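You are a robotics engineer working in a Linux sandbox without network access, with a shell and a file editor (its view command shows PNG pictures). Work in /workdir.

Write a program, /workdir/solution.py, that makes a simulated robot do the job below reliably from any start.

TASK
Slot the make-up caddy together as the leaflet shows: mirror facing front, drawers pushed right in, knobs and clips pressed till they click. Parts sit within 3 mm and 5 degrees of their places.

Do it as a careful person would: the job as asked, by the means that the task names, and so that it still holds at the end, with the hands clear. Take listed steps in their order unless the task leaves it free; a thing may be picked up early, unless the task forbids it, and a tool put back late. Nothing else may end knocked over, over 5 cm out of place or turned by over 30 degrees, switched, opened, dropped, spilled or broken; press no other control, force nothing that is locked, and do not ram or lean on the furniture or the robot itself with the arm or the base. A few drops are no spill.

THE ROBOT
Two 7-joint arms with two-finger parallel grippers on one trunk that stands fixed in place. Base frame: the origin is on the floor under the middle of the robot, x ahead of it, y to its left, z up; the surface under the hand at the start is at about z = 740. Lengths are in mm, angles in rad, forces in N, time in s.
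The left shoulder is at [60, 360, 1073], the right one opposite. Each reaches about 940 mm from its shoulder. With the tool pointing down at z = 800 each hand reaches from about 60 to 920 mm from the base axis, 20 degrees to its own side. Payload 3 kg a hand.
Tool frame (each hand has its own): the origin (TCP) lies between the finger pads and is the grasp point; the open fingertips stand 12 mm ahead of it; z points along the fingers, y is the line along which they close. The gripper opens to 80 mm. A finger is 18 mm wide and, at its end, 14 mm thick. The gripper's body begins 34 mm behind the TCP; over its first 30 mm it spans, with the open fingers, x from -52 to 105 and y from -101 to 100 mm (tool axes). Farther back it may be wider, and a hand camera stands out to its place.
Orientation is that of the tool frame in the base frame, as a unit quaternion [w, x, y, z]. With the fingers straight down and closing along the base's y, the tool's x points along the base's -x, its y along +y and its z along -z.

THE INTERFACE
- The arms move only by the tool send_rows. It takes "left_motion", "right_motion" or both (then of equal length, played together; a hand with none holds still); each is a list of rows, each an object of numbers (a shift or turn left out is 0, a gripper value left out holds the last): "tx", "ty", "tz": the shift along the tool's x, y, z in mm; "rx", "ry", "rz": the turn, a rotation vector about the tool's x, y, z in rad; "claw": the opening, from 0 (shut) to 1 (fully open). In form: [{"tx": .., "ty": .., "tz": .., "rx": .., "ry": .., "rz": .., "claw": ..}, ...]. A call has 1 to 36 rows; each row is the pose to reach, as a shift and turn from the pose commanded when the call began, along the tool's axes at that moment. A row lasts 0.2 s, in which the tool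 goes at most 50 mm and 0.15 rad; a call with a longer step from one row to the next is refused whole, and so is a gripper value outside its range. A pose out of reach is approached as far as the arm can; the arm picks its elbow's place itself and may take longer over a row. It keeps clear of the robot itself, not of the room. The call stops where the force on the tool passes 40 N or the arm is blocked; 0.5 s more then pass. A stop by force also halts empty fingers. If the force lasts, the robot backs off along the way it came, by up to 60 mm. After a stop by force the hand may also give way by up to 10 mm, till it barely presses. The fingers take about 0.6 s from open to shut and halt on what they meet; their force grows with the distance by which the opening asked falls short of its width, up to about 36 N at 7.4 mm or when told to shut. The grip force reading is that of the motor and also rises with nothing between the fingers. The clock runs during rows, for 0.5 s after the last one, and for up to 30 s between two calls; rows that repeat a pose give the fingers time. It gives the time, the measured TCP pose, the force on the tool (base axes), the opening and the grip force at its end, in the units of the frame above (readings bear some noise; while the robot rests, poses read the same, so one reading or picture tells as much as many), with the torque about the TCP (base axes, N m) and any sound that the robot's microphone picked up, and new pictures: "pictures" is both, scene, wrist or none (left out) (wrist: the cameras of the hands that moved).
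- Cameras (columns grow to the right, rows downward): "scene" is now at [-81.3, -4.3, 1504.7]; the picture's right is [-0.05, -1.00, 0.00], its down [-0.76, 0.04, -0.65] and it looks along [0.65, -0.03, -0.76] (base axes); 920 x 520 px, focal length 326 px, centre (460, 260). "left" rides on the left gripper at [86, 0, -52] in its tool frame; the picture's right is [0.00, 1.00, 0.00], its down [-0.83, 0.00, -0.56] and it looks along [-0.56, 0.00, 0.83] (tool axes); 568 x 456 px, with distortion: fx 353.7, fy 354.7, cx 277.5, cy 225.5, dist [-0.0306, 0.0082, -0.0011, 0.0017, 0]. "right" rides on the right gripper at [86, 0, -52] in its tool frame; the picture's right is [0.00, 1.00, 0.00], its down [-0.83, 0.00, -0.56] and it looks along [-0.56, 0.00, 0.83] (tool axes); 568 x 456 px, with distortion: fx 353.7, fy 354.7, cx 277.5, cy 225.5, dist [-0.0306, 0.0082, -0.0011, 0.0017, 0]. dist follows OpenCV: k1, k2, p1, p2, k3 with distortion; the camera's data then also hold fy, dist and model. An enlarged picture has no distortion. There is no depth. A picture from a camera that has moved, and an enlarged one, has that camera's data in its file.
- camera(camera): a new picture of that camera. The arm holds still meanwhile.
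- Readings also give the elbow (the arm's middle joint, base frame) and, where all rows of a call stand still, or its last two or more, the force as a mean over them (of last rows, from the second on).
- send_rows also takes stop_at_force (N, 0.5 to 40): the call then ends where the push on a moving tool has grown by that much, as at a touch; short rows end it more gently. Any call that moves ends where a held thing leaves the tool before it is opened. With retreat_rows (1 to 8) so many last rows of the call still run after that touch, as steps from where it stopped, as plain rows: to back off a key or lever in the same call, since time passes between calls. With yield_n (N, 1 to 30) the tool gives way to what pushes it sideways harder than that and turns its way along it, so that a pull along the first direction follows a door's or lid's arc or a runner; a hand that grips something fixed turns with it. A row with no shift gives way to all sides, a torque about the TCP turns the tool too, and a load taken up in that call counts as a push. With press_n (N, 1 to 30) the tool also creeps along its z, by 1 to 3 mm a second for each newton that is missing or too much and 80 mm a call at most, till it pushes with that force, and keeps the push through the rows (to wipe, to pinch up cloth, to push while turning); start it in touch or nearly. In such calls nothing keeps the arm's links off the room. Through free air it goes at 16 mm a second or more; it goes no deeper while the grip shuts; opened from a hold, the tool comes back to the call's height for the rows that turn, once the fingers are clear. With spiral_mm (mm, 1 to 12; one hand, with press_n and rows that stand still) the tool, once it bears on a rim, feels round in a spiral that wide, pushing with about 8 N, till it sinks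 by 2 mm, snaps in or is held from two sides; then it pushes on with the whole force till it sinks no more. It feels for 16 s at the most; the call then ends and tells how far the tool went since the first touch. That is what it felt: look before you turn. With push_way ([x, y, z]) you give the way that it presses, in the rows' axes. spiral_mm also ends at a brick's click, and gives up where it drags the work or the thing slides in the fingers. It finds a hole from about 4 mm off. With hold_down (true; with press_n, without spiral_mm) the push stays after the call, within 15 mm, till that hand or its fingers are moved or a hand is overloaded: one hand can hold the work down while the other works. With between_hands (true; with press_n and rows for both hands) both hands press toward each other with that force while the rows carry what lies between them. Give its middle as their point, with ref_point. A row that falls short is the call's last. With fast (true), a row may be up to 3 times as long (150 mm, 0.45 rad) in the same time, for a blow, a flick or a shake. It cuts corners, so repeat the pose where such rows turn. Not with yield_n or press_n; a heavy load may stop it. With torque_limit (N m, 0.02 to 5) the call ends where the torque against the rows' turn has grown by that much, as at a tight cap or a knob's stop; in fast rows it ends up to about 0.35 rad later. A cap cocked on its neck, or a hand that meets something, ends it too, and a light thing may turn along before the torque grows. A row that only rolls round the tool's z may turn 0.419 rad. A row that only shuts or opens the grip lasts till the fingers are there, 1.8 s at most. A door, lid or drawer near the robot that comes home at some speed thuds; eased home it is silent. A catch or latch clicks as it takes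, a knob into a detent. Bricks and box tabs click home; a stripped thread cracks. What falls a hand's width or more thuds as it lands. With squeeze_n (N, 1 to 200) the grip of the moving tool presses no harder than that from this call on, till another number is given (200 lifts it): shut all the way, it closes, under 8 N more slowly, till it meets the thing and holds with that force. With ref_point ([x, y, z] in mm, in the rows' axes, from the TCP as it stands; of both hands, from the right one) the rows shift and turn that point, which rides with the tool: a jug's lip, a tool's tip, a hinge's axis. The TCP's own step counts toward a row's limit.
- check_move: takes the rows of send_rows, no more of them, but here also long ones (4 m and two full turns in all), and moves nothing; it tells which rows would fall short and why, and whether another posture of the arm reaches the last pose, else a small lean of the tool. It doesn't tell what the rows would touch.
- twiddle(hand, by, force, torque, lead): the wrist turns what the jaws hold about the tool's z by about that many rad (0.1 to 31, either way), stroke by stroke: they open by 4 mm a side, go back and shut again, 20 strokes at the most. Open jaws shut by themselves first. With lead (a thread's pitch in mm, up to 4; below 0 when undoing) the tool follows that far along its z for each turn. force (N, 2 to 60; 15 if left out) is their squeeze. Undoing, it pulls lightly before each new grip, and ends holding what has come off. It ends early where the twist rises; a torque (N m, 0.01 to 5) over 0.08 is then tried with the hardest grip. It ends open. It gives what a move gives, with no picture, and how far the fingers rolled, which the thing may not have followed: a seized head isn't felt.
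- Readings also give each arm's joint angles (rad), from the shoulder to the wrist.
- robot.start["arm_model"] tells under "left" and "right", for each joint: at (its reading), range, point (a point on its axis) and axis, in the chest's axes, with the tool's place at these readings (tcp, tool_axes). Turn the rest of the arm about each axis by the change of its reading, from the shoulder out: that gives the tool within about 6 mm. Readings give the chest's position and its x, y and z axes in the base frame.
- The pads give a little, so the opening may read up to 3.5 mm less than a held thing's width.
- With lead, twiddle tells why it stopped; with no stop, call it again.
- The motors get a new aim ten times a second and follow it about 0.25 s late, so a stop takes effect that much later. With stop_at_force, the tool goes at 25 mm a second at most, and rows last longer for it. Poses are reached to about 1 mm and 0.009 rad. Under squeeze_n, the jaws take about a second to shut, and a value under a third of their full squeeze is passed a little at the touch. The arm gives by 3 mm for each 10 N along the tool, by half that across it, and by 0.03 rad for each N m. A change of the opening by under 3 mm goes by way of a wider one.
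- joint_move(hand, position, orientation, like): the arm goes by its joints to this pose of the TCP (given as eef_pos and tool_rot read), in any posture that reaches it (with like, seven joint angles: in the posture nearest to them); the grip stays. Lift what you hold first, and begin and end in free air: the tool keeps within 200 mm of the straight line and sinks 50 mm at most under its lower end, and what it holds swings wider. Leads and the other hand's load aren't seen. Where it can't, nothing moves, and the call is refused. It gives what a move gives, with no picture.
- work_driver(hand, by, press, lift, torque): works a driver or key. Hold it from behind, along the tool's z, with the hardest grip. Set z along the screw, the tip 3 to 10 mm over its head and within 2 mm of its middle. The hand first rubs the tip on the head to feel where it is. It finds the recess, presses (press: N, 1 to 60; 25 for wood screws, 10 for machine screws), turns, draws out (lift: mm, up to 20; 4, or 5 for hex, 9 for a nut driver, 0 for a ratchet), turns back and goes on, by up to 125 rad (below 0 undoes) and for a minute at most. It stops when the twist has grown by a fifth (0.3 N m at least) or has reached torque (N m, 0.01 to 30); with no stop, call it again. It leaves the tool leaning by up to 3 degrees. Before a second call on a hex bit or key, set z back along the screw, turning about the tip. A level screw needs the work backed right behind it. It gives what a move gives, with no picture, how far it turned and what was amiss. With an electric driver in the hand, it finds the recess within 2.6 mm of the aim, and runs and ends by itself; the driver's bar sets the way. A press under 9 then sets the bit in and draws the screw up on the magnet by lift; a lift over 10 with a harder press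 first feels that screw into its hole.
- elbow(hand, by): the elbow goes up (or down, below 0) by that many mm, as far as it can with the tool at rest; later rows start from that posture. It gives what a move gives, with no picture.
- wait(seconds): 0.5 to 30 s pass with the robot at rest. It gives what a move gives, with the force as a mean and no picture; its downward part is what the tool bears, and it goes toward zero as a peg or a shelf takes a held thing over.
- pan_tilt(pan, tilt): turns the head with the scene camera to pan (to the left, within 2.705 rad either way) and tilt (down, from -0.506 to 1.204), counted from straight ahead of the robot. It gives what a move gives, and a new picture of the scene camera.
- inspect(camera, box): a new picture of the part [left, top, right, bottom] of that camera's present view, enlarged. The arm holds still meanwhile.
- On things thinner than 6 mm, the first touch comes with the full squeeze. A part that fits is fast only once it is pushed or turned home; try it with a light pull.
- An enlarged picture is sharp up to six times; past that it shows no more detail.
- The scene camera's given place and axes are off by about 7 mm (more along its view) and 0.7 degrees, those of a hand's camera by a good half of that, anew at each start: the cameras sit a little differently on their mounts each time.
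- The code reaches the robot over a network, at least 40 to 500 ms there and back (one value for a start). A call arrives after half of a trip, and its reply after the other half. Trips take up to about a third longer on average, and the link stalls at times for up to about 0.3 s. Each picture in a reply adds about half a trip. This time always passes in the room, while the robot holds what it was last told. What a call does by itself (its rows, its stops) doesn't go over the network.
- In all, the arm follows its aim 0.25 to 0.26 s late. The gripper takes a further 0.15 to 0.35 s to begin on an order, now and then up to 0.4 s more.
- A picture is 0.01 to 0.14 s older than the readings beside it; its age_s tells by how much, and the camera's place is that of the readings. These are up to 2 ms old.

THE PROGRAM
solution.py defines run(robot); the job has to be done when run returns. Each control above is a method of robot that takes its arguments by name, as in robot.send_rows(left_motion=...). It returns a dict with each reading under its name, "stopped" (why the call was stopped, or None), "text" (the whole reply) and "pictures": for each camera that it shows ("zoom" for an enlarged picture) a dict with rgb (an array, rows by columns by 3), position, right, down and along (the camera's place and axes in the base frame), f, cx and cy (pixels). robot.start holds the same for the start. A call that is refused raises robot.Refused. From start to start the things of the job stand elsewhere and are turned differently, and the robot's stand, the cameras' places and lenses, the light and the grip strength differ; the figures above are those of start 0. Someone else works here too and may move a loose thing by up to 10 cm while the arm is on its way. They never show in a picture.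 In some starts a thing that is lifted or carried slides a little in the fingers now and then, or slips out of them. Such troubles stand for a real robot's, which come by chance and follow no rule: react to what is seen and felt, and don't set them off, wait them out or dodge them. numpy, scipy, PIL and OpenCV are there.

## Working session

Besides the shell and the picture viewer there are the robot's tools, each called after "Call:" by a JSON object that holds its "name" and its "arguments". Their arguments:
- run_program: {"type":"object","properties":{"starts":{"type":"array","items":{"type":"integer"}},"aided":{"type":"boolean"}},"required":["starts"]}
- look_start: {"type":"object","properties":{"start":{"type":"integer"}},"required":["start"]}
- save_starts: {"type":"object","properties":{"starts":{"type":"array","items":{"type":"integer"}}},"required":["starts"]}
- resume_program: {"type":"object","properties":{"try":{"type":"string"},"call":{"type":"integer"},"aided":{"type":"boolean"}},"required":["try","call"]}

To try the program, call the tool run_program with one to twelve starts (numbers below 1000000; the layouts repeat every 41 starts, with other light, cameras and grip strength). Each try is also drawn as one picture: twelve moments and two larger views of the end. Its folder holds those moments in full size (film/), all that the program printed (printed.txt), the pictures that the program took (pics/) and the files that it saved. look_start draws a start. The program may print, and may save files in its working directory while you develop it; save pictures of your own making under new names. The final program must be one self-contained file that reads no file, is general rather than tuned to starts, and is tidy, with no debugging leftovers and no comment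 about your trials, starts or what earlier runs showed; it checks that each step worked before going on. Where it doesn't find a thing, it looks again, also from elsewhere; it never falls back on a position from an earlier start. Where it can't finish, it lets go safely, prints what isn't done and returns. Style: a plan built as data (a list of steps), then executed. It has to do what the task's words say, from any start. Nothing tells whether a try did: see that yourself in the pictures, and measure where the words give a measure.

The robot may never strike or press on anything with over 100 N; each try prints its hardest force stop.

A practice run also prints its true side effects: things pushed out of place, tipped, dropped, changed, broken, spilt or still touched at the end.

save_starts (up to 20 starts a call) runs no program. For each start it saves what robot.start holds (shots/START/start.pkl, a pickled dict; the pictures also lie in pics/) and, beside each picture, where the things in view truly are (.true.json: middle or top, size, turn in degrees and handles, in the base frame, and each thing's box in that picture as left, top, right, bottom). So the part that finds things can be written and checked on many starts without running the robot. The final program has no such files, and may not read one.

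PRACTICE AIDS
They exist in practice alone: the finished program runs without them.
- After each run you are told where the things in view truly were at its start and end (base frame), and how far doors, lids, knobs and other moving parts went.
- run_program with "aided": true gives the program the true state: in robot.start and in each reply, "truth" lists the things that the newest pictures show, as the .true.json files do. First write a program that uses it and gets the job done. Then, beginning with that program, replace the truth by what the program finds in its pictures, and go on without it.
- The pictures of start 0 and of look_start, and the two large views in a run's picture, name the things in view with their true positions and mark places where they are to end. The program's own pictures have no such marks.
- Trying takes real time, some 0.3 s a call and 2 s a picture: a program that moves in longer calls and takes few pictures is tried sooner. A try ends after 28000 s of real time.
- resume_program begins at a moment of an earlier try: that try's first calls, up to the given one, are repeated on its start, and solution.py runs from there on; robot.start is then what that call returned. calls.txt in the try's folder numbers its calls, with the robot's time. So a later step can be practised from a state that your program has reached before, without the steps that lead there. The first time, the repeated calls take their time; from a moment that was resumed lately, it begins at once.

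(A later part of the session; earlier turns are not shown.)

```bash
cd /workdir; cat src/40_arms.py src/50_bench.py
```

```text
# ---------------------------------------------------------------------- arms and hands

ALONG_X = frame(rx=90, rz=90)       # lays an outline into the y-z plane; its z is then the tool's x
PALM_SOLIDS = [
    Prism([(-101, -40), (-101, -100), (101, -100), (101, -40), (93, -34), (-93, -34)], -21, 21, pose=ALONG_X),
    block(-25, 25, -101, 101, -100, -48), block(-31, 31, -60, 60, -108, -66), block(-52, -25, -17, 17, -80, -42),
    Prism([(25, -102), (40, -102), (85, -78), (85, -62), (25, -88)], -14, 14, pose=UPRIGHT),
    Prism(rounded(-46, 46, -46, 46, 40), -160, -108), block(-25, 25, 40, 88, -145, -108)]
CAMERA_BOX = block(76, 113, -22, 22, -84, -45)
FINGER_SOLIDS = [
    Prism([(-9, -6), (9, -6), (9, 9), (6, 12), (-6, 12), (-9, 9)], -14.5, 0, pose=UPRIGHT),
    Prism([(1, -3), (1, -34), (26, -34), (26, -28), (14.5, -3)], -10.5, 10.5, pose=ALONG_X)]
PALM = Shape(None, PALM_SOLIDS, step=0)
PALM_WITH_CAMERA = Shape(None, PALM_SOLIDS + [CAMERA_BOX], step=6)
FINGER = Shape(None, FINGER_SOLIDS, step=3)
FULL_OPENING = 80.
TIP = 13.       # just ahead of the fingertips


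def finger_poses(opening):
    return frame(y=opening / 2), frame(y=-opening / 2, rz=180)


class Arm:
    """The kinematics of one arm; all methods work on several postures at once."""
    STRETCHED, FOLDED = .467, 2.65      # the elbow's angle at full reach, and where the hand gets near the trunk

    def __init__(self, model, chest):
        self.at, (self.low, self.high) = np.array(model['at']), np.array(model['range']).T
        self.low[3] = self.STRETCHED - .05
        self.points, self.axes = place(chest, model['point']), unit(model['axis']) @ chest[:3, :3].T
        self.tool = chest @ aim(model['tcp'], model['tool_axes'][2], model['tool_axes'][1])
        self.barred = []        # postures that the robot has refused to take

    def forward(self, joints):
        """Tool poses, and each joint's point and axis."""
        pose = np.broadcast_to(np.eye(4), (len(joints), 4, 4))
        points, axes = [], []
        for point, axis, angle in zip(self.points, self.axes, (joints - self.at).T):
            points.append(pose[:, :3, :3] @ point + pose[:, :3, 3])
            axes.append(pose[:, :3, :3] @ axis)
            turn = twist(np.c_[np.zeros((len(joints), 3)), np.degrees(angle)[:, None] * axis])
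            turn[:, :3, 3] = point - turn[:, :3, :3] @ point
            pose = pose @ turn
        return pose @ self.tool, np.stack(points, 1), np.stack(axes, 1)

    def approach(self, joints, poses, rounds, margins, wish=0.):
        """Changes the postures as little as it takes to reach the poses. Returns them, and how awkward each is
        (infinite if its pose is out of reach). wish draws the swivel of the elbow back to the middle."""
        give = np.ones_like(joints)
        for _ in range(rounds):
            tool, points, axes = self.forward(joints)
            turn = Rotation.from_matrix(poses[:, :3, :3] @ np.swapaxes(tool[:, :3, :3], 1, 2)).as_rotvec()
            miss = np.c_[(poses - tool)[:, :3, 3] / 300, turn]
            if not wish and abs(miss).max() < 3e-4:
                break
            jacobian = np.concatenate([np.cross(axes, tool[:, None, :3, 3] - points) / 300, axes], 2)
            yielding = jacobian * give[..., None]
            inverse = yielding @ inv(np.swapaxes(jacobian, 1, 2) @ yielding + 5e-4 * np.eye(6))
            change = -wish * joints * [0, 0, .6, 0, .1, 0, 0]
            change += (inverse @ (miss - (change[:, None] @ jacobian)[:, 0])[..., None])[..., 0]
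            wanted = joints + change / np.maximum(abs(change).max(1, keepdims=True) / .4, 1)
            joints = np.clip(wanted, self.low + margins, self.high - margins)
            give = np.where(wanted == joints, np.minimum(give * 2, 1), .02)
        room = np.minimum(joints - self.low, self.high - joints).min(1)
        awkward = (.3 / np.maximum(room, .05) + joints[:, 2] ** 2 + np.maximum(abs(joints[:, 4]) - 1.2, 0)
                   + np.exp(-(joints[:, 5] / .25) ** 2) + 20 * np.maximum(joints[:, 3] - self.FOLDED, 0))
        for posture in self.barred:
            awkward += 10 * (abs(joints - posture).max(1) < .3)
        return joints, np.where((np.linalg.norm(miss, axis=1) < 2e-3) & (abs(joints[:, 2]) < 1), awkward, np.inf)

    def solve(self, poses):
        """Elbow-up postures for the tool poses, and how awkward each is."""
        poses = np.reshape(poses, (-1, 4, 4))
        ahead = poses[:, :3, 3] - 200 * poses[:, :3, 2] - self.points[0]
        joints = np.tile([0, .1, 0, 2., 0, 1., 0], (len(poses), 1))
        joints[:, 0] = np.arctan2(ahead[:, 1], ahead[:, 0])
        left = inv(self.forward(joints)[0]) @ poses
        joints[:, 6] = np.arctan2(left[:, 1, 0] - left[:, 0, 1], left[:, 0, 0] + left[:, 1, 1])
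        joints = self.approach(joints, poses, 22, np.r_[[.1] * 6, -99], wish=1)[0]
        middle = (self.low[6] + self.high[6]) / 2
        joints[:, 6] = (joints[:, 6] - middle + np.pi) % (2 * np.pi) - np.pi + middle
        return self.approach(joints, poses, 14, np.r_[[.1] * 6, .18])

    def follow(self, paths, joints=None):
        """The postures, and how awkward each is, along paths of tool poses; joints are those to begin with."""
        joints, awkward = self.solve(paths[:, 0]) if joints is None else (joints, np.zeros(len(joints)))
        stages = [(joints, awkward)]
        for poses in np.swapaxes(paths, 0, 1)[1:]:
            stages.append(self.approach(stages[-1][0], poses, 12, .07))
        return tuple(np.stack(results, 1) for results in zip(*stages))

    def balls(self, joints):
        """Centres and radii of balls that cover the links."""
        tool, points, axes = self.forward(joints)
        shoulder, elbow, wrist = points[:, 1], points[:, 3], points[:, 5]
        balls = [(shoulder + f * (elbow - shoulder), r) for f, r in ((.4, 95), (.7, 100), (1, 135))]
        balls += [(elbow + f * (wrist - elbow), r) for f, r in ((.25, 85), (.45, 85), (.65, 105), (.82, 115))]
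        balls += [(wrist + s * axes[:, 5], 62) for s in (-68, 0, 68)]
        balls += [(tool[:, :3, 3] - back * tool[:, :3, 2], 56) for back in (170, 210, 245)]
        return np.stack([centre for centre, _ in balls], 1), np.array([radius for _, radius in balls])


def read_pose(position, quaternion):
    pose = frame(*position)
    pose[:3, :3] = Rotation.from_quat(np.roll(quaternion, -1)).as_matrix()
    return pose


class Hand:
    """One hand: its latest readings and its plain moves."""

    def __init__(self, name, robot):
        self.name, self.robot, self.other, self.load, self.busy = name, robot, None, None, False
        start = robot.start
        chest = aim(start['chest position'], start['chest axes'][2], start['chest axes'][1])
        self.arm = Arm(start['arm_model'][name], chest)
        self.side = np.sign(self.arm.points[0, 1])
        self.read(start)
        self.aimed = self.pose      # the pose that it was last told to take
        self.heard = ''
        self.camera = Camera(name, robot, start['pictures'][name], self.pose)

    def read(self, reply):
        key = self.name + '_'
        self.pose = read_pose(reply[key + 'eef_pos'], reply[key + 'tool_rot'])
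        self.joints, self.force = np.array(reply[key + 'joint angles']), np.array(reply[key + 'wrist_force'])
        self.opening = reply[key + 'grip_width']

    def call(self, control, **arguments):
        """Uses a control of the robot, and tells whether it ran to its end."""
        try:
            self.reply = getattr(self.robot, control)(**arguments)
        except self.robot.Refused as refusal:
            raise Refusal(f'{control} was refused: {refusal}')
        for hand in (self, self.other):
            hand.read(self.reply)
            hand.heard += str(self.reply.get('heard') or '')
        if self.reply['stopped']:
            self.aimed = self.pose
        for hand in (self, self.other):
            if hand.load and hand.opening < 1.2:
                part, hand.load, self.aimed = hand.load, None, self.pose
                part.lose()
                raise Dropped(f'the {part.name} slipped out of the fingers')
        return not self.reply['stopped']

    def rows(self, rows, **options):
        return self.call('send_rows', **{self.name + '_motion': rows}, **options)

    def line(self, *poses, pace=20., **options):
        """Takes the tool through the poses on straight lines, at most pace mm a row."""
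        path = [self.aimed]
        for pose in poses:
            path.extend(between(path[-1], pose, pace, min(pace / 3 + .5, 6)))
        for first in range(0, len(path) - 1, 35):
            steps = untwist(inv(path[first]) @ np.array(path[first + 1:first + 36])) * np.repeat([1, np.pi / 180], 3)
            rows = [dict(zip(('tx', 'ty', 'tz', 'rx', 'ry', 'rz'), step)) for step in steps.tolist()]
            if not self.rows(rows + rows[-1:], **options):
                return False
            self.aimed = path[first + len(rows)]
        if gap(self.aimed, self.pose)[0] > 2.5 + .4 * np.linalg.norm(self.force):
            self.aimed = self.pose
            return False
        return True

    def trim(self, goal, within=.7):
        """Takes the tool to a goal near by, and tries again while it ends too far off."""
        for _ in range(4):
            self.line(goal, pace=4)
            if np.all(np.less(gap(goal, self.pose), (within, .25))):
                break
            self.aimed = self.aimed @ twist(untwist(inv(self.aimed) @ self.pose) / 2)

    def ease(self):
        """Takes the push off whatever the hand bears on."""
        self.line(self.pose, pace=2)

    def jump(self, pose, joints):
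        """Goes to a pose by the joints."""
        quaternion = np.roll(Rotation.from_matrix(pose[:3, :3]).as_quat(), 1)
        try:
            arrived = self.call('joint_move', hand=self.name, position=pose[:3, 3].tolist(),
                                orientation=quaternion.tolist(), like=joints.tolist())
        except Refusal:
            self.arm.barred.append(joints)
            arrived = self.line(*self.arm.forward(np.linspace(self.joints, joints, 12)[1:-1])[0], pose)
        if not arrived:
            raise Trouble(f'the {self.name} arm was stopped on its way')
        self.aimed = pose

    def spread(self, opening, **options):
        if abs(opening - self.opening) > 1 or not opening:
            self.rows([{'claw': float(np.clip(opening / FULL_OPENING, 0, 1))}], **options)

    def rest(self, seconds=.5):
        self.call('wait', seconds=seconds)

    def bodies(self, pose=None, joints=None):
        """The fingers, the links and the hand with its camera, as they are now or at that pose."""
        pose, joints = (self.pose, self.joints) if pose is None else (pose, joints)
        centres, radii = self.arm.balls(joints[None])
        return [Body(self.name, FINGER, pose @ finger) for finger in finger_poses(self.opening)] + [
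            Body(self.name, Shape(None, [Balls(centres[0], radii)], step=0), np.eye(4)),
            Body(self.name, PALM_WITH_CAMERA, pose)]

    def clearance(self, poses, joints, obstacles, within=10., opening=None):
        """How near the hand, its load and its arm come to the obstacles at each pose, up to within."""
        fingers = finger_poses(self.opening if opening is None else opening)
        skin = [PALM_WITH_CAMERA.skin, *[place(finger, FINGER.skin) for finger in fingers]]
        if self.load:
            skin.append(place(self.load.local, self.load.shape.skin))
        result = room_for(np.vstack(skin)[::5 if within > 15 else 1], poses, obstacles, within)
        centres, radii = self.arm.balls(joints)
        for body in obstacles:
            found = body.shape.nearness(place(inv(body.pose), centres.reshape(-1, 3)), within + radii.max())
            result = np.minimum(result, (found.reshape(len(poses), -1) - radii).min(1))
        return result

    @contextmanager
    def reserved(self):
        """Meanwhile the hand is not sent out of the other's way."""
        before, self.busy = self.busy, True
        try:
            yield
        finally:
            self.busy = before

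    def picture(self, points):
        screens = self.bodies()[:2] + [Body(self.name, PALM, self.pose)] + self.other.bodies()
        return self.camera.picture(self.pose, points, screens)


class Camera:
    """A camera, and its pose on whatever carries it."""

    def __init__(self, name, robot, picture, carrier):
        self.name, self.robot, self.cast = name, robot, np.zeros(2)
        self.mount = inv(carrier) @ aim(picture['position'], picture['along'], picture['down'])
        self.focal, self.centre = picture['f'], np.array([picture['cx'], picture['cy']])
        self.size = np.array(picture['rgb'].shape[1::-1])

    def faces(self, carrier, point):
        x, y, z = place(inv(carrier @ self.mount), point)
        return np.hypot(x, y) < .5 * z < 250

    def picture(self, carrier, points, screens):
        """An enlarged picture of the region that holds the points."""
        local = place(inv(carrier @ self.mount), points)
        pixels = local[:, :2] / np.maximum(local[:, 2:], 10) * self.focal + self.centre
        low, high = np.clip([pixels.min(0) - 10, pixels.max(0) + 10], 0, self.size)
        extent = self.size * np.clip(((high - low) / self.size).max(), 1 / 6, 1)
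        corner = np.clip((low + high - extent) / 2, 0, self.size - extent)
        reply = self.robot.inspect(camera=self.name, box=[int(round(v)) for v in (*corner, *(corner + extent))])
        return View(reply['pictures']['zoom'], carrier @ self.mount, screens, self.cast)

    def balance(self, view, white, scene):
        """Learns the camera's colour cast from a white body."""
        tints = view.look_up(view.tint, view.project(view.skin_of([white], scene)[0])[0])
        self.cast = self.cast + np.clip(np.median(tints, 0) - TINTS['white'], -.1, .1)


# ---------------------------------------------------------------------- the bench

TABLE_LEVEL = 740.
DOWN = frame(ry=180)        # the tool pointing down and closing along y


class Bench:
    """Everything that is known about the room, and the moves and looks that need that knowledge."""

    def __init__(self, robot, jobs):
        self.robot, self.jobs = robot, {job.part: job for job in jobs}
        self.left, self.right = Hand('left', robot), Hand('right', robot)
        self.hands = self.right.other, self.left.other = self.left, self.right
        self.head, self.racks = None, None
        self.things, self.surroundings = {}, []

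    def __getitem__(self, name):
        return self.things[name]

    @property
    def scene(self):
        """The things whose places are known."""
        return [body for body in self.things.values() if body.known]

    def riders(self, body):
        """The body and all that rides on it."""
        return [body] + [rider for rider in self.things.values() if rider.parent is body]

    def imagined(self, poses):
        """The bench as it would be with the named things at these poses; None takes a thing away."""
        other = copy.copy(self)
        other.things = {**self.things, **{name: Body(name, self[name].shape, pose) for name, pose in poses.items()}}
        return other

    # ------------------------------------------------------------------ moving

    def obstacles(self, hand, ignore=()):
        return [Body(body.name, CUP_BERTH, body.pose) if body.shape is CUP and not body.parent else body
                for body in self.scene + self.surroundings if body is not hand.load and body not in ignore]

    def free_way(self, hand, goal, posture):
        """Postures from over the hand to over the goal, with a free swing of the joints from each to the next."""
        obstacles = self.obstacles(hand) + hand.other.bodies()

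        def passable(poses, joints):
            (postures,), (awkward,) = hand.arm.follow(poses[None], joints[None])
            space = hand.clearance(poses, postures, obstacles, 12)
            return postures, np.isfinite(awkward) & (space > min(space[poses[:, 2, 3].argmin()], 10) - 2) & (space > -3)

        def rise(pose, joints, level):
            if pose[2, 3] < level - 15:
                poses = np.array([pose, *between(pose, raised(pose, level - pose[2, 3]), 25)])
                postures, free = passable(poses, joints)
                for last in range(np.argmin([*free[1:], False]), 0, -1):
                    if pose is not goal or passable(poses[last::-1], postures[last])[1].all():
                        return poses[last], postures[last]
            return pose, joints

        def swings(first, last, wanted):
            joints = np.linspace(first, last, int(abs(last - first).max() / .07) + 8)
            space = hand.clearance(hand.arm.forward(joints)[0], joints, obstacles, 30)
            ramp = 2. * np.arange(len(joints)) - 1
            return np.all(space > np.clip(np.minimum(space[0] + ramp, space[-1] + ramp[::-1]), wanted - 9, wanted))

        ends = []
        for level in (0, *np.arange(160, 480, 45) + TABLE_LEVEL):
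            ends.append((rise(hand.pose, hand.joints, level), rise(goal, posture, level)))
            if swings(ends[-1][0][1], ends[-1][1][1], 26):
                return ends[-1]
        detours = hand.arm.solve([frame(x, hand.side * y, TABLE_LEVEL + 380) @ DOWN
                                  for x in (500, 350) for y in (200, 380)])[0]
        detours[:, 6] = (hand.joints[6] + posture[6]) / 2
        for detour, (first, last) in itertools.product([(), *zip(zip(hand.arm.forward(detours)[0], detours))], ends[::-2]):
            stops = first, *detour, last
            if all(swings(a[1], b[1], 13) for a, b in zip(stops, stops[1:])):
                return stops
        return None

    def travel(self, hand, goal):
        """Takes the hand to the goal through free air; an idle other hand makes way."""
        other = hand.other
        joints, awkward = hand.arm.solve(goal)
        if np.isinf(awkward[0]):
            raise Trouble(f'a place is out of the {hand.name} hand\'s reach')
        crowded = hand.clearance(goal[None], joints, other.bodies(), 70)[0] < 70
        way = None if crowded and not other.busy else self.free_way(hand, goal, joints[0])
        if not way and not other.busy:
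            with hand.reserved():
                self.park(other)
            way = self.free_way(hand, goal, joints[0])
        if not way:
            raise Trouble(f'there is no free way for the {hand.name} hand')
        (top, _), *stops = way
        if top is hand.pose or hand.line(top):
            for pose, posture in stops:
                hand.jump(pose, posture)
            if pose is goal or hand.line(goal):
                return
        raise Trouble(f'the {hand.name} hand met something on its way')

    @staticmethod
    def parking(hand):
        return frame(340, hand.side * 390, TABLE_LEVEL + 400) @ DOWN

    def park(self, hand):
        if gap(hand.pose, self.parking(hand))[0] > 20:
            self.travel(hand, self.parking(hand))

    # ------------------------------------------------------------------ looking

    def vantage(self, hand, points, headings=range(-180, 180, 20), slopes=(56, 40), distances=(270,),
                avoid=(), screens=(), merit=lambda eye: 0):
        """The tool pose from which the hand's camera sees the points best, or None."""
        middle, points = points.mean(0), thinned(points, 150)
        eyes = []
        for turn, slope, distance in itertools.product(headings, slopes, distances):
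            way = frame(ry=slope, rz=turn)
            eyes.append(aim(middle - distance * way[:3, 0], way[:3, 0], way[:3, 2]))
        poses = np.array(eyes) @ inv(hand.camera.mount)
        joints, awkward = hand.arm.solve(poses)
        obstacles = self.obstacles(hand) + list(avoid)
        screens = [body for body in self.scene if body.parent not in self.hands] + list(screens)
        ranked = []
        for k in np.flatnonzero(np.isfinite(awkward)):
            shown = 1 - hidden_from(eyes[k][:3, 3], points, screens).mean()
            effort = .04 * awkward[k] + .03 * abs(joints[k] - hand.joints).max()
            ranked.append((shown * (1 + merit(eyes[k][:3, 3])) - effort, k))
        for _, k in sorted(ranked, reverse=True):
            if hand.clearance(poses[k:k + 1], joints[k:k + 1], obstacles, 40, FULL_OPENING)[0] > 32 and (
                    not hand.other.busy or self.free_way(hand, poses[k], joints[k])):
                return poses[k]
        return None

    def look(self, hand, points, margin=15., **wishes):
        """Goes to a good vantage and returns a picture of the points, or None if there is no vantage."""
        pose = self.vantage(hand, points, **wishes)
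        if pose is None:
            return None
        self.travel(hand, pose)
        if not hand.load:
            hand.spread(FULL_OPENING)
        return hand.picture(padded(points, margin))

    def head_picture(self, points):
        return self.head.picture(np.eye(4), points, self.left.bodies() + self.right.bodies())

    def work_area(self, points):
        local = place(inv(self.racks), points)[..., :2]
        return ((local > np.array(WORK_AREA)[:, 0]) & (local < np.array(WORK_AREA)[:, 1])).all(-1)

    def views_near(self, spot, radius):
        """Pictures of the table from the head and then from the hands, beginning round the spot."""
        def patch(centre, half):
            return centre + half * np.array([(x, y, 0) for x in (-1, 0, 1) for y in (-1, 0, 1)])

        for hand in self.hands:
            if not hand.busy:
                self.park(hand)
        yield self.head_picture(patch(spot, radius))
        spots = place(self.racks, [(x, y, 0) for x in (-110, -280, -450) for y in range(-380, 420, 195)])
        for centre in [spot, *sorted(spots, key=lambda other: np.linalg.norm(other - spot))]:
            hands = [hand for hand in self.hands if not hand.busy]
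            hand = min(hands, key=lambda hand: np.linalg.norm(hand.arm.points[0] - centre))
            view = self.look(hand, patch(centre, 70), 60, slopes=(56, 70), distances=(300,))
            if view:
                yield view

    def locate(self, bodies, spot, radius=150.):
        """Finds the bodies, wherever on the table they are."""
        for body in bodies:
            body.lose()
        for view in self.views_near(spot, radius):
            for body in bodies:
                if body.local is None:
                    group = self.riders(body)
                    others = [thing for thing in self.scene if thing not in group]
                    quality, pose = find(group, view, others, self.racks[2, 3], self.work_area)
                    if quality > .45:
                        body.pose = pose
            if all(body.local is not None for body in bodies):
                return
        raise Trouble('not found: ' + ', '.join(body.name for body in bodies if body.local is None))
```

```bash
cd /workdir; cat src/60_survey.py src/70_take.py src/75_turn.py src/77_room.py
```

```text
# ---------------------------------------------------------------------- getting to know the bench

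LARGE_THINGS = {'base': BASE, 'lower drawer': DRAWER, 'upper drawer': DRAWER, 'cup': CUP,
                'shelf': SHELF, 'window board': WINDOW_BOARD}
SMALL_THINGS = {'left clip': CLIP, 'right clip': CLIP, 'lower knob': KNOB, 'upper knob': KNOB}


def racked(bench):
    """The racks and the parts that stand in them."""
    return [body for name, *_ in RACKS for body in bench.riders(bench[name])]


def set_racks(bench, pose):
    bench.racks = pose
    for name, _, local, _ in RACKS:
        bench[name].pose = pose @ local
    bench.surroundings = [Body(name, Shape(None, [solid], step=0), pose) for name, solid in SURROUNDINGS]


def levelled(pose, z):
    return frame(*pose[:2, 3], z, rz=heading(pose))


def find_racks(bench):
    """Slides the racks' colours over the whole table, then fits their edges."""
    for hand in bench.hands:
        hand.line(raised(hand.pose, max(TABLE_LEVEL + 330 - hand.pose[2, 3], 1)))
        bench.park(hand)
    for name, shape, _, parts in RACKS:
        bench.things[name] = Body(name, shape)
        bench.things.update({part: Body(part, form, pose, bench[name]) for part, form, pose in parts})
    grid = twist([(x, y, TABLE_LEVEL, 0, 0, turn) for x in range(550, 1050, 10) for y in range(-400, 300, 10)
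                  for turn in (-12, -6, 0, 6, 12)])
    group = racked(bench)
    for pan in (0, -.4, .4):
        picture = bench.robot.pan_tilt(pan=pan, tilt=.85)['pictures']['scene']
        bench.head = Camera('scene', bench.robot, picture, np.eye(4))
        set_racks(bench, grid[0])
        view = View(picture, bench.head.mount)
        set_racks(bench, grid[match_template(view, group, grid @ RACKS[0][2]).argmax()])
        view = bench.head_picture(padded(np.vstack([body.points for body in group]), 25))
        guess = Guess(group, (8, 8, 5, .5, .5, 2))
        if fit([guess], [view], group) > .45:
            seen = guess.motion(guess.step) @ bench.racks
            set_racks(bench, levelled(seen, TABLE_LEVEL))
            bench.head.mount = bench.racks @ inv(seen) @ bench.head.mount
            bench.head.balance(bench.head_picture(bench['left post wall'].points), bench['left post wall'], group)
            return
    raise Trouble('the racks with the parts were not found')


def sight_base(bench, hand):
    """The base as the hand's camera sees it from several sides: tool poses and the base in the camera's frame."""
    base, sightings = bench['base'], []
    ahead = np.degrees(np.arctan2(*(base.middle - hand.arm.points[0])[1::-1]))
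    for turn, slope in ((0, 56), (-70, 45), (-35, 80), (70, 45), (35, 70), (0, 36)):
        view = bench.look(hand, base.points, headings=[ahead + turn * f for f in (1, .75, .5)],
                          slopes=(slope,), distances=(260, 320))
        if view and fit([Guess([base], (7, 7, 4, .5, .5, 1.5))], [view], bench.scene) > .55:
            if not sightings:
                hand.camera.balance(view, base, bench.scene)
            sightings.append((hand.pose, inv(view.pose) @ base.pose))
        elif view:
            bench.locate([base], base.middle, 280)
            sightings = []
    return sightings


def calibrate(bench):
    """Finds how the cameras really sit on the hands: every view of the base must put it in the same place."""
    base, hands = bench['base'], bench.hands
    corners = np.array([(x, y, 0) for x in (-90, 90) for y in (-50, 50)])
    for _ in range(3):
        sightings = [sight_base(bench, hand) for hand in hands]
        start = levelled(base.pose, TABLE_LEVEL + 12)

        def misfit(steps):
            *mounts, shift = twist(steps.reshape(3, 6))
            off = [place(tool @ hand.camera.mount @ mount @ seen, corners) - place(start @ shift, corners)
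                   for hand, mount, some in zip(hands, mounts, sightings) for tool, seen in some]
            return np.r_[np.ravel(off) / .4, steps / np.r_[4, 4, 5, .6, .6, .6, 4, 4, 5, .6, .6, .6, 50, 50, 3, .03, .03, 20]]

        result = least_squares(misfit, np.zeros(18))
        if min(map(len, sightings)) >= 4 and np.std(result.fun[:-18]) * .4 < .6:
            for hand, step in zip(hands, result.x.reshape(3, 6)):
                hand.camera.mount = hand.camera.mount @ twist(step)
            base.pose = start @ twist(result.x[12:])
            return
    raise Trouble('the hand cameras could not be calibrated')


def survey(bench):
    """Finds every thing, and brings the three cameras into agreement."""
    find_racks(bench)
    bench.things.update({name: Body(name, shape) for name, shape in {**LARGE_THINGS, **SMALL_THINGS}.items()})
    bench.locate([bench['base']], place(bench.racks, (-280, 0, 0)), 300)
    calibrate(bench)
    group = racked(bench)
    views = [bench.look(hand, np.vstack([body.points for body in bench.riders(bench[name])]), distances=(330,))
             for hand, name in ((bench.right, 'back rack'), (bench.left, 'wall rack'))]
    guess = Guess(group, (10, 10, 1, .05, .05, 1))
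    if not all(views) or fit([guess], views, bench.scene) < .5:
        raise Trouble('the racks were not seen from near by')
    seen = guess.motion(guess.step) @ bench.racks
    bench.head.mount = seen @ inv(bench.racks) @ bench.head.mount
    set_racks(bench, levelled(seen, bench['base'].pose[2, 3] - 12))
    bench.locate([bench[name] for name in LARGE_THINGS if name != 'base'], place(bench.racks, (-200, 0, 0)), 400)
    bench.locate([bench[name] for name in SMALL_THINGS], place(bench.racks, (-130, 0, 0)), 170)


# ---------------------------------------------------------------------- taking a part

@dataclass
class Grasp:
    pose: np.ndarray        # of the tool, in the part's frame
    width: float
    opening: float          # of the fingers as they come and go
    cost: float
    turn: float             # about the part's z; the part is the same when turned by that
    lean: float             # how far a board tips in its rack as the fingers shut
    leeway: float = 2.      # how far off the width may be

    def seat(self, part):
        """The part's pose as this grasp takes it."""
        foot = part.shape.low[2] + 8
        return part.pose @ frame(z=foot, rx=self.lean) @ frame(z=-foot, rz=self.turn)


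def grips(spots, tilts, width=5., yaw=0., back=0., spare=12., turns=(0,), leans=(0,)):
    """Grasps from above at the spots, closing along the part's y turned by yaw, tilted about that line and drawn
    back along the fingers. Earlier spots and tilts are preferred."""
    return [Grasp(backed(frame(*spot, ry=tilt, rz=yaw) @ frame(ry=180, rz=spin), back),
                  width, width + spare + 2.5 * abs(lean), .15 * (i + j) + .3 * abs(lean), turn, lean)
            for (i, spot), (j, tilt), spin, turn, lean
            in itertools.product(enumerate(spots), enumerate(tilts), (0, 180), turns, leans)]


def touches(spots, tilts, yaw=0.):
    """Like grips, but with the shut fingers' tips on the spots."""
    return grips(spots, tilts, width=0, yaw=yaw, back=TIP, spare=0)


def best_grasp(bench, hand, part, grasps, later, along=()):
    """The merit of the grasp that leaves most room and suits the arm best, and that grasp.
    It has to suit the part's later poses too; along are the bodies that move along to there."""
    taking = np.array([[backed(g.seat(part) @ g.pose, d) for d in (70, 25, 0)] for g in grasps])
    using = np.array([[pose @ g.pose for pose in later] + [backed(later[-1] @ g.pose, d) for d in (30, 70)] for g in grasps])
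    poses = np.concatenate([taking, using], 1)
    legs = [poses] if np.allclose(later[0], part.pose) else [taking, using]
    joints, awkward = (np.concatenate(results, 1) for results in zip(*map(hand.arm.follow, legs)))
    bounds = -np.array([g.cost for g in grasps]) - .8 * awkward.max(1)
    stages = (slice(0, 3), bench.obstacles(hand, [part])), (slice(3, None), bench.obstacles(hand, [part, *along]))
    best = -np.inf, None
    for k in np.argsort(-bounds):
        if bounds[k] <= best[0]:
            break
        room = 5
        for stage, obstacles in stages:
            if room > .7:
                room = min(room, *hand.clearance(poses[k, stage], joints[k, stage], obstacles, 5, grasps[k].opening))
        if room > .7:
            best = max(best, (bounds[k] - (5 - room) ** 2 / 3, grasps[k]), key=lambda rated: rated[0])
    return best


def recheck(bench, part, views):
    """Fits a part that stands in a rack or on the table to new pictures, and tells whether it is still there."""
    if part.parent:
        fit([Guess(bench.riders(part.parent), (2, 2, .7, .1, .1, .3))], views, bench.scene)
        guess = Guess([part], (1, .6, .4, 1, .3, .4), part.pose)
    else:
        guess = Guess([part], (3, 3, 1, 2, 2, 3))
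    return fit([guess], views, bench.scene) > .55


def grip(bench, hand, part, grasps, later, along=()):
    """Grips the part in a way that also suits its later poses."""
    for _ in range(4):
        grasp = best_grasp(bench, hand, part, grasps, later, along)[1]
        if not grasp:
            raise Trouble(f'there is no room to grip the {part.name}')
        before = part.middle
        bench.travel(hand, backed(grasp.seat(part) @ grasp.pose, 70))
        hand.spread(max(grasp.opening, 50))
        if not recheck(bench, part, [hand.picture(padded(part.points, 15))]):
            bench.locate([part], part.middle)
            continue
        if np.linalg.norm(part.middle - before) > 6:
            continue
        goal = grasp.seat(part) @ grasp.pose
        hand.spread(grasp.opening)
        hand.line(backed(goal, 22))
        if hand.line(goal, pace=4, stop_at_force=8):
            hand.spread(0)
            if abs(hand.opening + .5 - grasp.width) < grasp.leeway:
                part.parent, part.local = hand, inv(grasp.pose)
                hand.load, hand.grasp, hand.heard = part, grasp, ''
                return
            hand.spread(grasp.opening)
        hand.line(backed(goal, 60), pace=8)
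    raise Trouble(f'the {part.name} could not be gripped')


def take(bench, hand, part, grasps, later):
    """Grips the part and lifts it clear."""
    holder = part.parent
    grip(bench, hand, part, grasps, later)
    up = part.pose[:3, 2] if hand.grasp.lean else np.array([0, 0, 1.])
    if not hand.line(shifted(hand.aimed, 28 * up), pace=4, stop_at_force=12):
        hand.ease()
        let_go(hand, holder)
        raise Trouble(f'the {part.name} is stuck')


def let_go(hand, onto):
    part, hand.load = hand.load, None
    part.ride_on(onto)
    hand.spread(hand.grasp.opening)
    hand.line(backed(hand.aimed, 25), pace=5)
    hand.line(backed(hand.aimed, 45))


# ---------------------------------------------------------------------- turning the caddy

WORK_SPOT = np.array([485., -65.])      # where both hands get at the caddy well, its front to the right
BASE_RIM = BASE.skin[BASE.skin[:, 2] == -4]


def choose_site(bench, movable=()):
    """The place nearest to the work spot that is free of all but the movable shapes."""
    base = bench['base']
    sites = twist([(x, y, base.pose[2, 3], 0, 0, 0) for x in range(455, 520, 10) for y in range(-145, 10, 10)])
    others = [body for body in bench.scene if body not in bench.riders(base) and body.shape not in movable]
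    cost = np.linalg.norm(sites[:, :2, 3] - WORK_SPOT, axis=1) + 8 * (25 - room_for(BASE_RIM, sites, others, 25))
    return sites[cost.argmin()]


def sliding_way(bench, site):
    """Poses of the base on a short and free way over the table to the site."""
    base, dice = bench['base'], np.random.default_rng(0)
    others = [body for body in bench.scene if body not in bench.riders(base)]
    start, end = np.r_[base.pose[:2, 3], heading(base.pose)], np.r_[site[:2, 3], 0]
    ways = []
    for count in range(400):
        end[2] = count % 2 * np.sign(start[2]) * 360
        stops = [start + f * (end - start) + np.r_[dice.normal(size=2) * count / 6, 0]
                 for f in np.sort(dice.choice([0, dice.random(), 1], 2))]
        corners = np.array([start, *stops, end])
        lengths = np.linalg.norm(np.diff(corners, axis=0) * [1, 1, 2.4], axis=1)
        steps = np.vstack([np.linspace(a, b, int(n / 12) + 2)[1:] for a, b, n in zip(corners, corners[1:], lengths)])
        poses = twist(np.c_[steps[:, :2], np.tile([site[2, 3], 0, 0], (len(steps), 1)), steps[:, 2]])
        room = room_for(BASE_RIM, np.array([base.pose, *poses]), others, 25)
        wanted = np.minimum(room[0] + 3 * np.arange(len(room)), min(room[-1], 20))
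        if bench.work_area(poses[:, :3, 3] - [130, 0, 0]).all():
            ways.append((lengths.sum() + 150 * np.maximum(wanted - room, 0).max(), poses))
    if not ways:
        raise Trouble('there is no way to slide the base')
    return min(ways, key=lambda way: way[0])[1]


def turn_caddy(bench, handle, grasps):
    """Slides the base to its site by a wall that stands in it, with as many grips as the wrist needs."""
    base, handle, site = bench['base'], bench[handle], choose_site(bench)
    for _ in range(5):
        distance, angle = gap(base.pose, site)
        if distance < 8 and angle < 3:
            return
        whole_way, caddy = sliding_way(bench, site), bench.riders(base)
        for share, hand in itertools.product((1, .6, .3), bench.hands):
            way = whole_way[:int(np.ceil(share * len(whole_way)))]
            later = [handle.pose, *thinned(way, 12) @ handle.local]
            if best_grasp(bench, hand, handle, grasps, later, caddy)[1]:
                break
        bench.park(hand.other)
        grip(bench, hand, handle, grasps, later, caddy)
        held = inv(base.pose) @ hand.aimed
        hand.line(*(way @ held), pace=5, stop_at_force=15)
        base.pose = levelled(hand.pose @ inv(held), base.pose[2, 3])
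        let_go(hand, base)
        view = bench.look(hand, base.points, distances=(300,))
        if not view or fit([Guess(caddy, ON_TABLE * [3, 3, 1, 1, 1, 4])], [view], bench.scene) < .55:
            bench.locate([base], base.middle)
    raise Trouble('the base could not be turned to its site')


# ---------------------------------------------------------------------- making room

ALL_ROUND = range(0, 360, 15)
TURNS = (0, 45, -45, 90, -90, 135, -135, 180)
KNOB_GRASPS = (grips([(0, 0, 14)], (54, 35), 14, yaw=90, back=6, turns=ALL_ROUND)
               + grips([(0, 0, 13)], (66, 56, 80), 14, yaw=90, back=9, turns=(90, 270)))
CLIP_GRASPS = grips([(0, 0, 15.5)], (0, 15, -15, 30, -30), 25, yaw=90, turns=(0, 180))
AWKWARD = -7        # a grasp of less merit is worth the trouble of moving the thing first
FRONT_LANE = Shape(None, [block(-90, 90, -230, -64, -12, 50)], step=0)      # where the drawers are lined up
REAR_LANE = Shape(None, [block(-100, 100, 64, 250, 50, 100)], step=0)       # where a hand backs the caddy

MOVABLE = (KNOB, CLIP, CUP, DRAWER)


def loose_things(bench):
    return [body for body in bench.scene if body.shape in MOVABLE and not body.parent]


def on_its_head(shape, pose):
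    return shape is KNOB and pose[2, 2] < -.9


def ways_to_move(thing, level):
    """Grasps for moving a loose thing, each set with its pose over a spot as it is let go, and as it then lies."""
    spot = frame(*thing.middle[:2], min(thing.points[:, 2]))
    if on_its_head(thing.shape, thing.pose):
        yield (grips([(0, 0, .5)], (145, 135, 157), 12, yaw=90, back=8, turns=ALL_ROUND),
               frame(z=8, rx=108) @ frame(z=-14.5), frame(y=14.5, z=6.5, ry=88, rz=-90))
    if thing.shape is CUP:
        grasps = grips([(0, 0, 96)], (0, 20, -20), 38) + grips([(0, 0, 96)], (0, 20, -20), 48, yaw=90)
    elif thing.shape is DRAWER:
        grasps = (grips([(43.25, 0, 31), (-43.25, 0, 31)], (0, 20, -20), 3.5, yaw=90)
                  + grips([(0, 48.25, 31)], (0, 20, -20), 3.5))
    else:
        grasps = []
        for yaw in range(0, 180, 15):
            width = np.ptp(place(inv(spot @ frame(rz=yaw)), thing.points)[:, 1])
            height = max(np.ptp(thing.points[:, 2]) * (thing.pose[2, 3] > level + 20), 15)
            for grasp in grips([(0, 0, height)], (0, 15, -15, 30, -30), width, yaw):
                grasps.append(replace(grasp, pose=inv(thing.pose) @ spot @ grasp.pose, cost=grasp.cost + width / 8 - 1.5,
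                                      leeway=width - 8))
    yield grasps, inv(spot) @ thing.pose, inv(spot) @ thing.pose


def merit(bench, job, part=None):
    """How well the job's part, or a twin of it, can be taken and set in as things stand, and by which hand."""
    part, path = part or bench[job.part], job.path(bench['base'].pose)
    loose = [body for body in loose_things(bench) if body.name != part.name]
    if part.shape is DRAWER and room_for(part.shape.skin, np.array(path[:2]), loose, 5).min() < 4:
        return -np.inf, ''
    return max((best_grasp(bench, getattr(bench, hand), part, job.grasps, path)[0], hand) for hand in job.hands)


def finished(bench, site):
    """The bench as it will be with the boards and drawers in the caddy at the site."""
    future = bench.imagined({'base': site})
    future.things.update({name: Body(name, bench[name].shape, job.home, future['base'])
                          for name, job in bench.jobs.items() if bench[name].shape not in (KNOB, CLIP, CUP)})
    return future


def free_spots(bench, hand, thing, site):
    """Places on the table that suit the hand and have room all round, the best first."""
    others = [body for body in {*bench.scene, *finished(bench, site).scene} if body.name != thing.name]
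    others += [Body('lane', lane, site) for lane in (FRONT_LANE, REAR_LANE)[:1 + (thing.shape is CUP)]]
    spots = twist([(x, hand.side * y, bench.racks[2, 3], 0, 0, 0) for x in range(390, 740, 20) for y in range(40, 400, 20)])
    spots = spots[bench.work_area(spots[:, :3, 3] + [-60, hand.side * (60 if hand.side > 0 else 130), 0])]
    room = np.minimum(room_for(np.array([[0, 0, 8.]]), spots, others, 200) - thing.shape.size / 2 + 75,
                      room_for(np.array([[0, 0, 80.]]), spots, others, 200))
    wish = (450, hand.side * (300 if hand.name in bench.jobs[thing.name].hands else 100))
    cost = np.linalg.norm(spots[:, :2, 3] - wish, axis=1) + 8 * np.maximum(115 - room, 0)
    for _ in range(4):
        spot = spots[cost.argmin()]
        yield spot
        cost[np.linalg.norm(spots[:, :3, 3] - spot[:3, 3], axis=1) < 60] = np.inf


def moves(bench, thing, site):
    """Ways to put a loose thing elsewhere: hand, grasps, its pose as it is let go and as it then lies."""
    hands = sorted(bench.hands, key=lambda hand: hand.name not in bench.jobs[thing.name].hands)
    for (grasps, *poses), hand in itertools.product(ways_to_move(thing, bench.racks[2, 3]), hands):
        taking = best_grasp(bench, hand, thing, grasps, [thing.pose])[0]
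        if np.isfinite(taking):
            for spot, turn in itertools.product(free_spots(bench, hand, thing, site), TURNS):
                goal, lying = (spot @ frame(rz=turn) @ pose for pose in poses)
                if best_grasp(bench, hand, thing, grasps, [raised(goal, 40), goal])[0] > min(taking - 1, -4):
                    yield hand, grasps, goal, lying


def set_aside(bench, thing, site):
    """Puts a loose thing where it is out of the way and good to take. Tells whether there was a way to."""
    future, best = finished(bench, site), None
    for hand, grasps, goal, lying in moves(bench, thing, site):
        if merit(future.imagined({thing.name: lying}), bench.jobs[thing.name])[0] > AWKWARD:
            best = hand, grasps, goal
            break
        if not best and gap(goal, thing.pose)[0] > 70:
            best = hand, grasps, goal
        if on_its_head(thing.shape, lying):
            break
    if best:
        hand, grasps, goal = best
        take(bench, hand, thing, grasps, [raised(goal, 40), goal])
        put_down(bench, hand, goal)
        bench.locate([thing], goal[:3, 3], 80)
    return bool(best)


def put_down(bench, hand, goal):
    tool = goal @ inv(hand.load.local)
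    bench.travel(hand, raised(tool, 40))
    hand.line(raised(tool, 15))
    hand.line(tool, pace=2, stop_at_force=4)
    let_go(hand, None)


def clear_site(bench, turned):
    """Sets aside what lies on the caddy's site, or could not be taken from beside the finished caddy."""
    site = bench['base'].pose if turned else choose_site(bench, movable=MOVABLE)
    for thing in loose_things(bench):
        near = room_for(BASE_RIM, site[None], [thing], 80)[0] < (75 if thing.shape is CUP else 20)
        near |= turned and REAR_LANE.nearness(place(inv(site), thing.points), 20).min() < 20
        small = thing.shape in (KNOB, CLIP) and thing.middle[2] < bench.racks[2, 3] + 20
        if near or small and merit(finished(bench, site), bench.jobs[thing.name])[0] < AWKWARD:
            set_aside(bench, thing, site)


def make_room(bench, job):
    """Sees to it that the job's part can be taken, and returns the hand for it.
    Of loose parts that are alike, the one that is best to take gets the job's name."""
    part = bench[job.part]
    for _ in range(4):
        loose = sorted(loose_things(bench), key=lambda body: np.linalg.norm(body.middle - part.middle))
        twins = [body for body in loose if body.shape is part.shape] if part in loose else [part]
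        (rating, hand), best = max(((merit(bench, job, twin), twin) for twin in twins), key=lambda rated: rated[0])
        if np.isfinite(rating):
            part.local, best.local = best.local, part.local
            return getattr(bench, hand)
        in_the_way = (body for body in loose if body is part or np.isfinite(merit(bench.imagined({body.name: None}), job)[0]))
        if not any(set_aside(bench, body, bench['base'].pose) for body in in_the_way):
            break
    raise Trouble(f'there is no room to grip the {part.name}')
```

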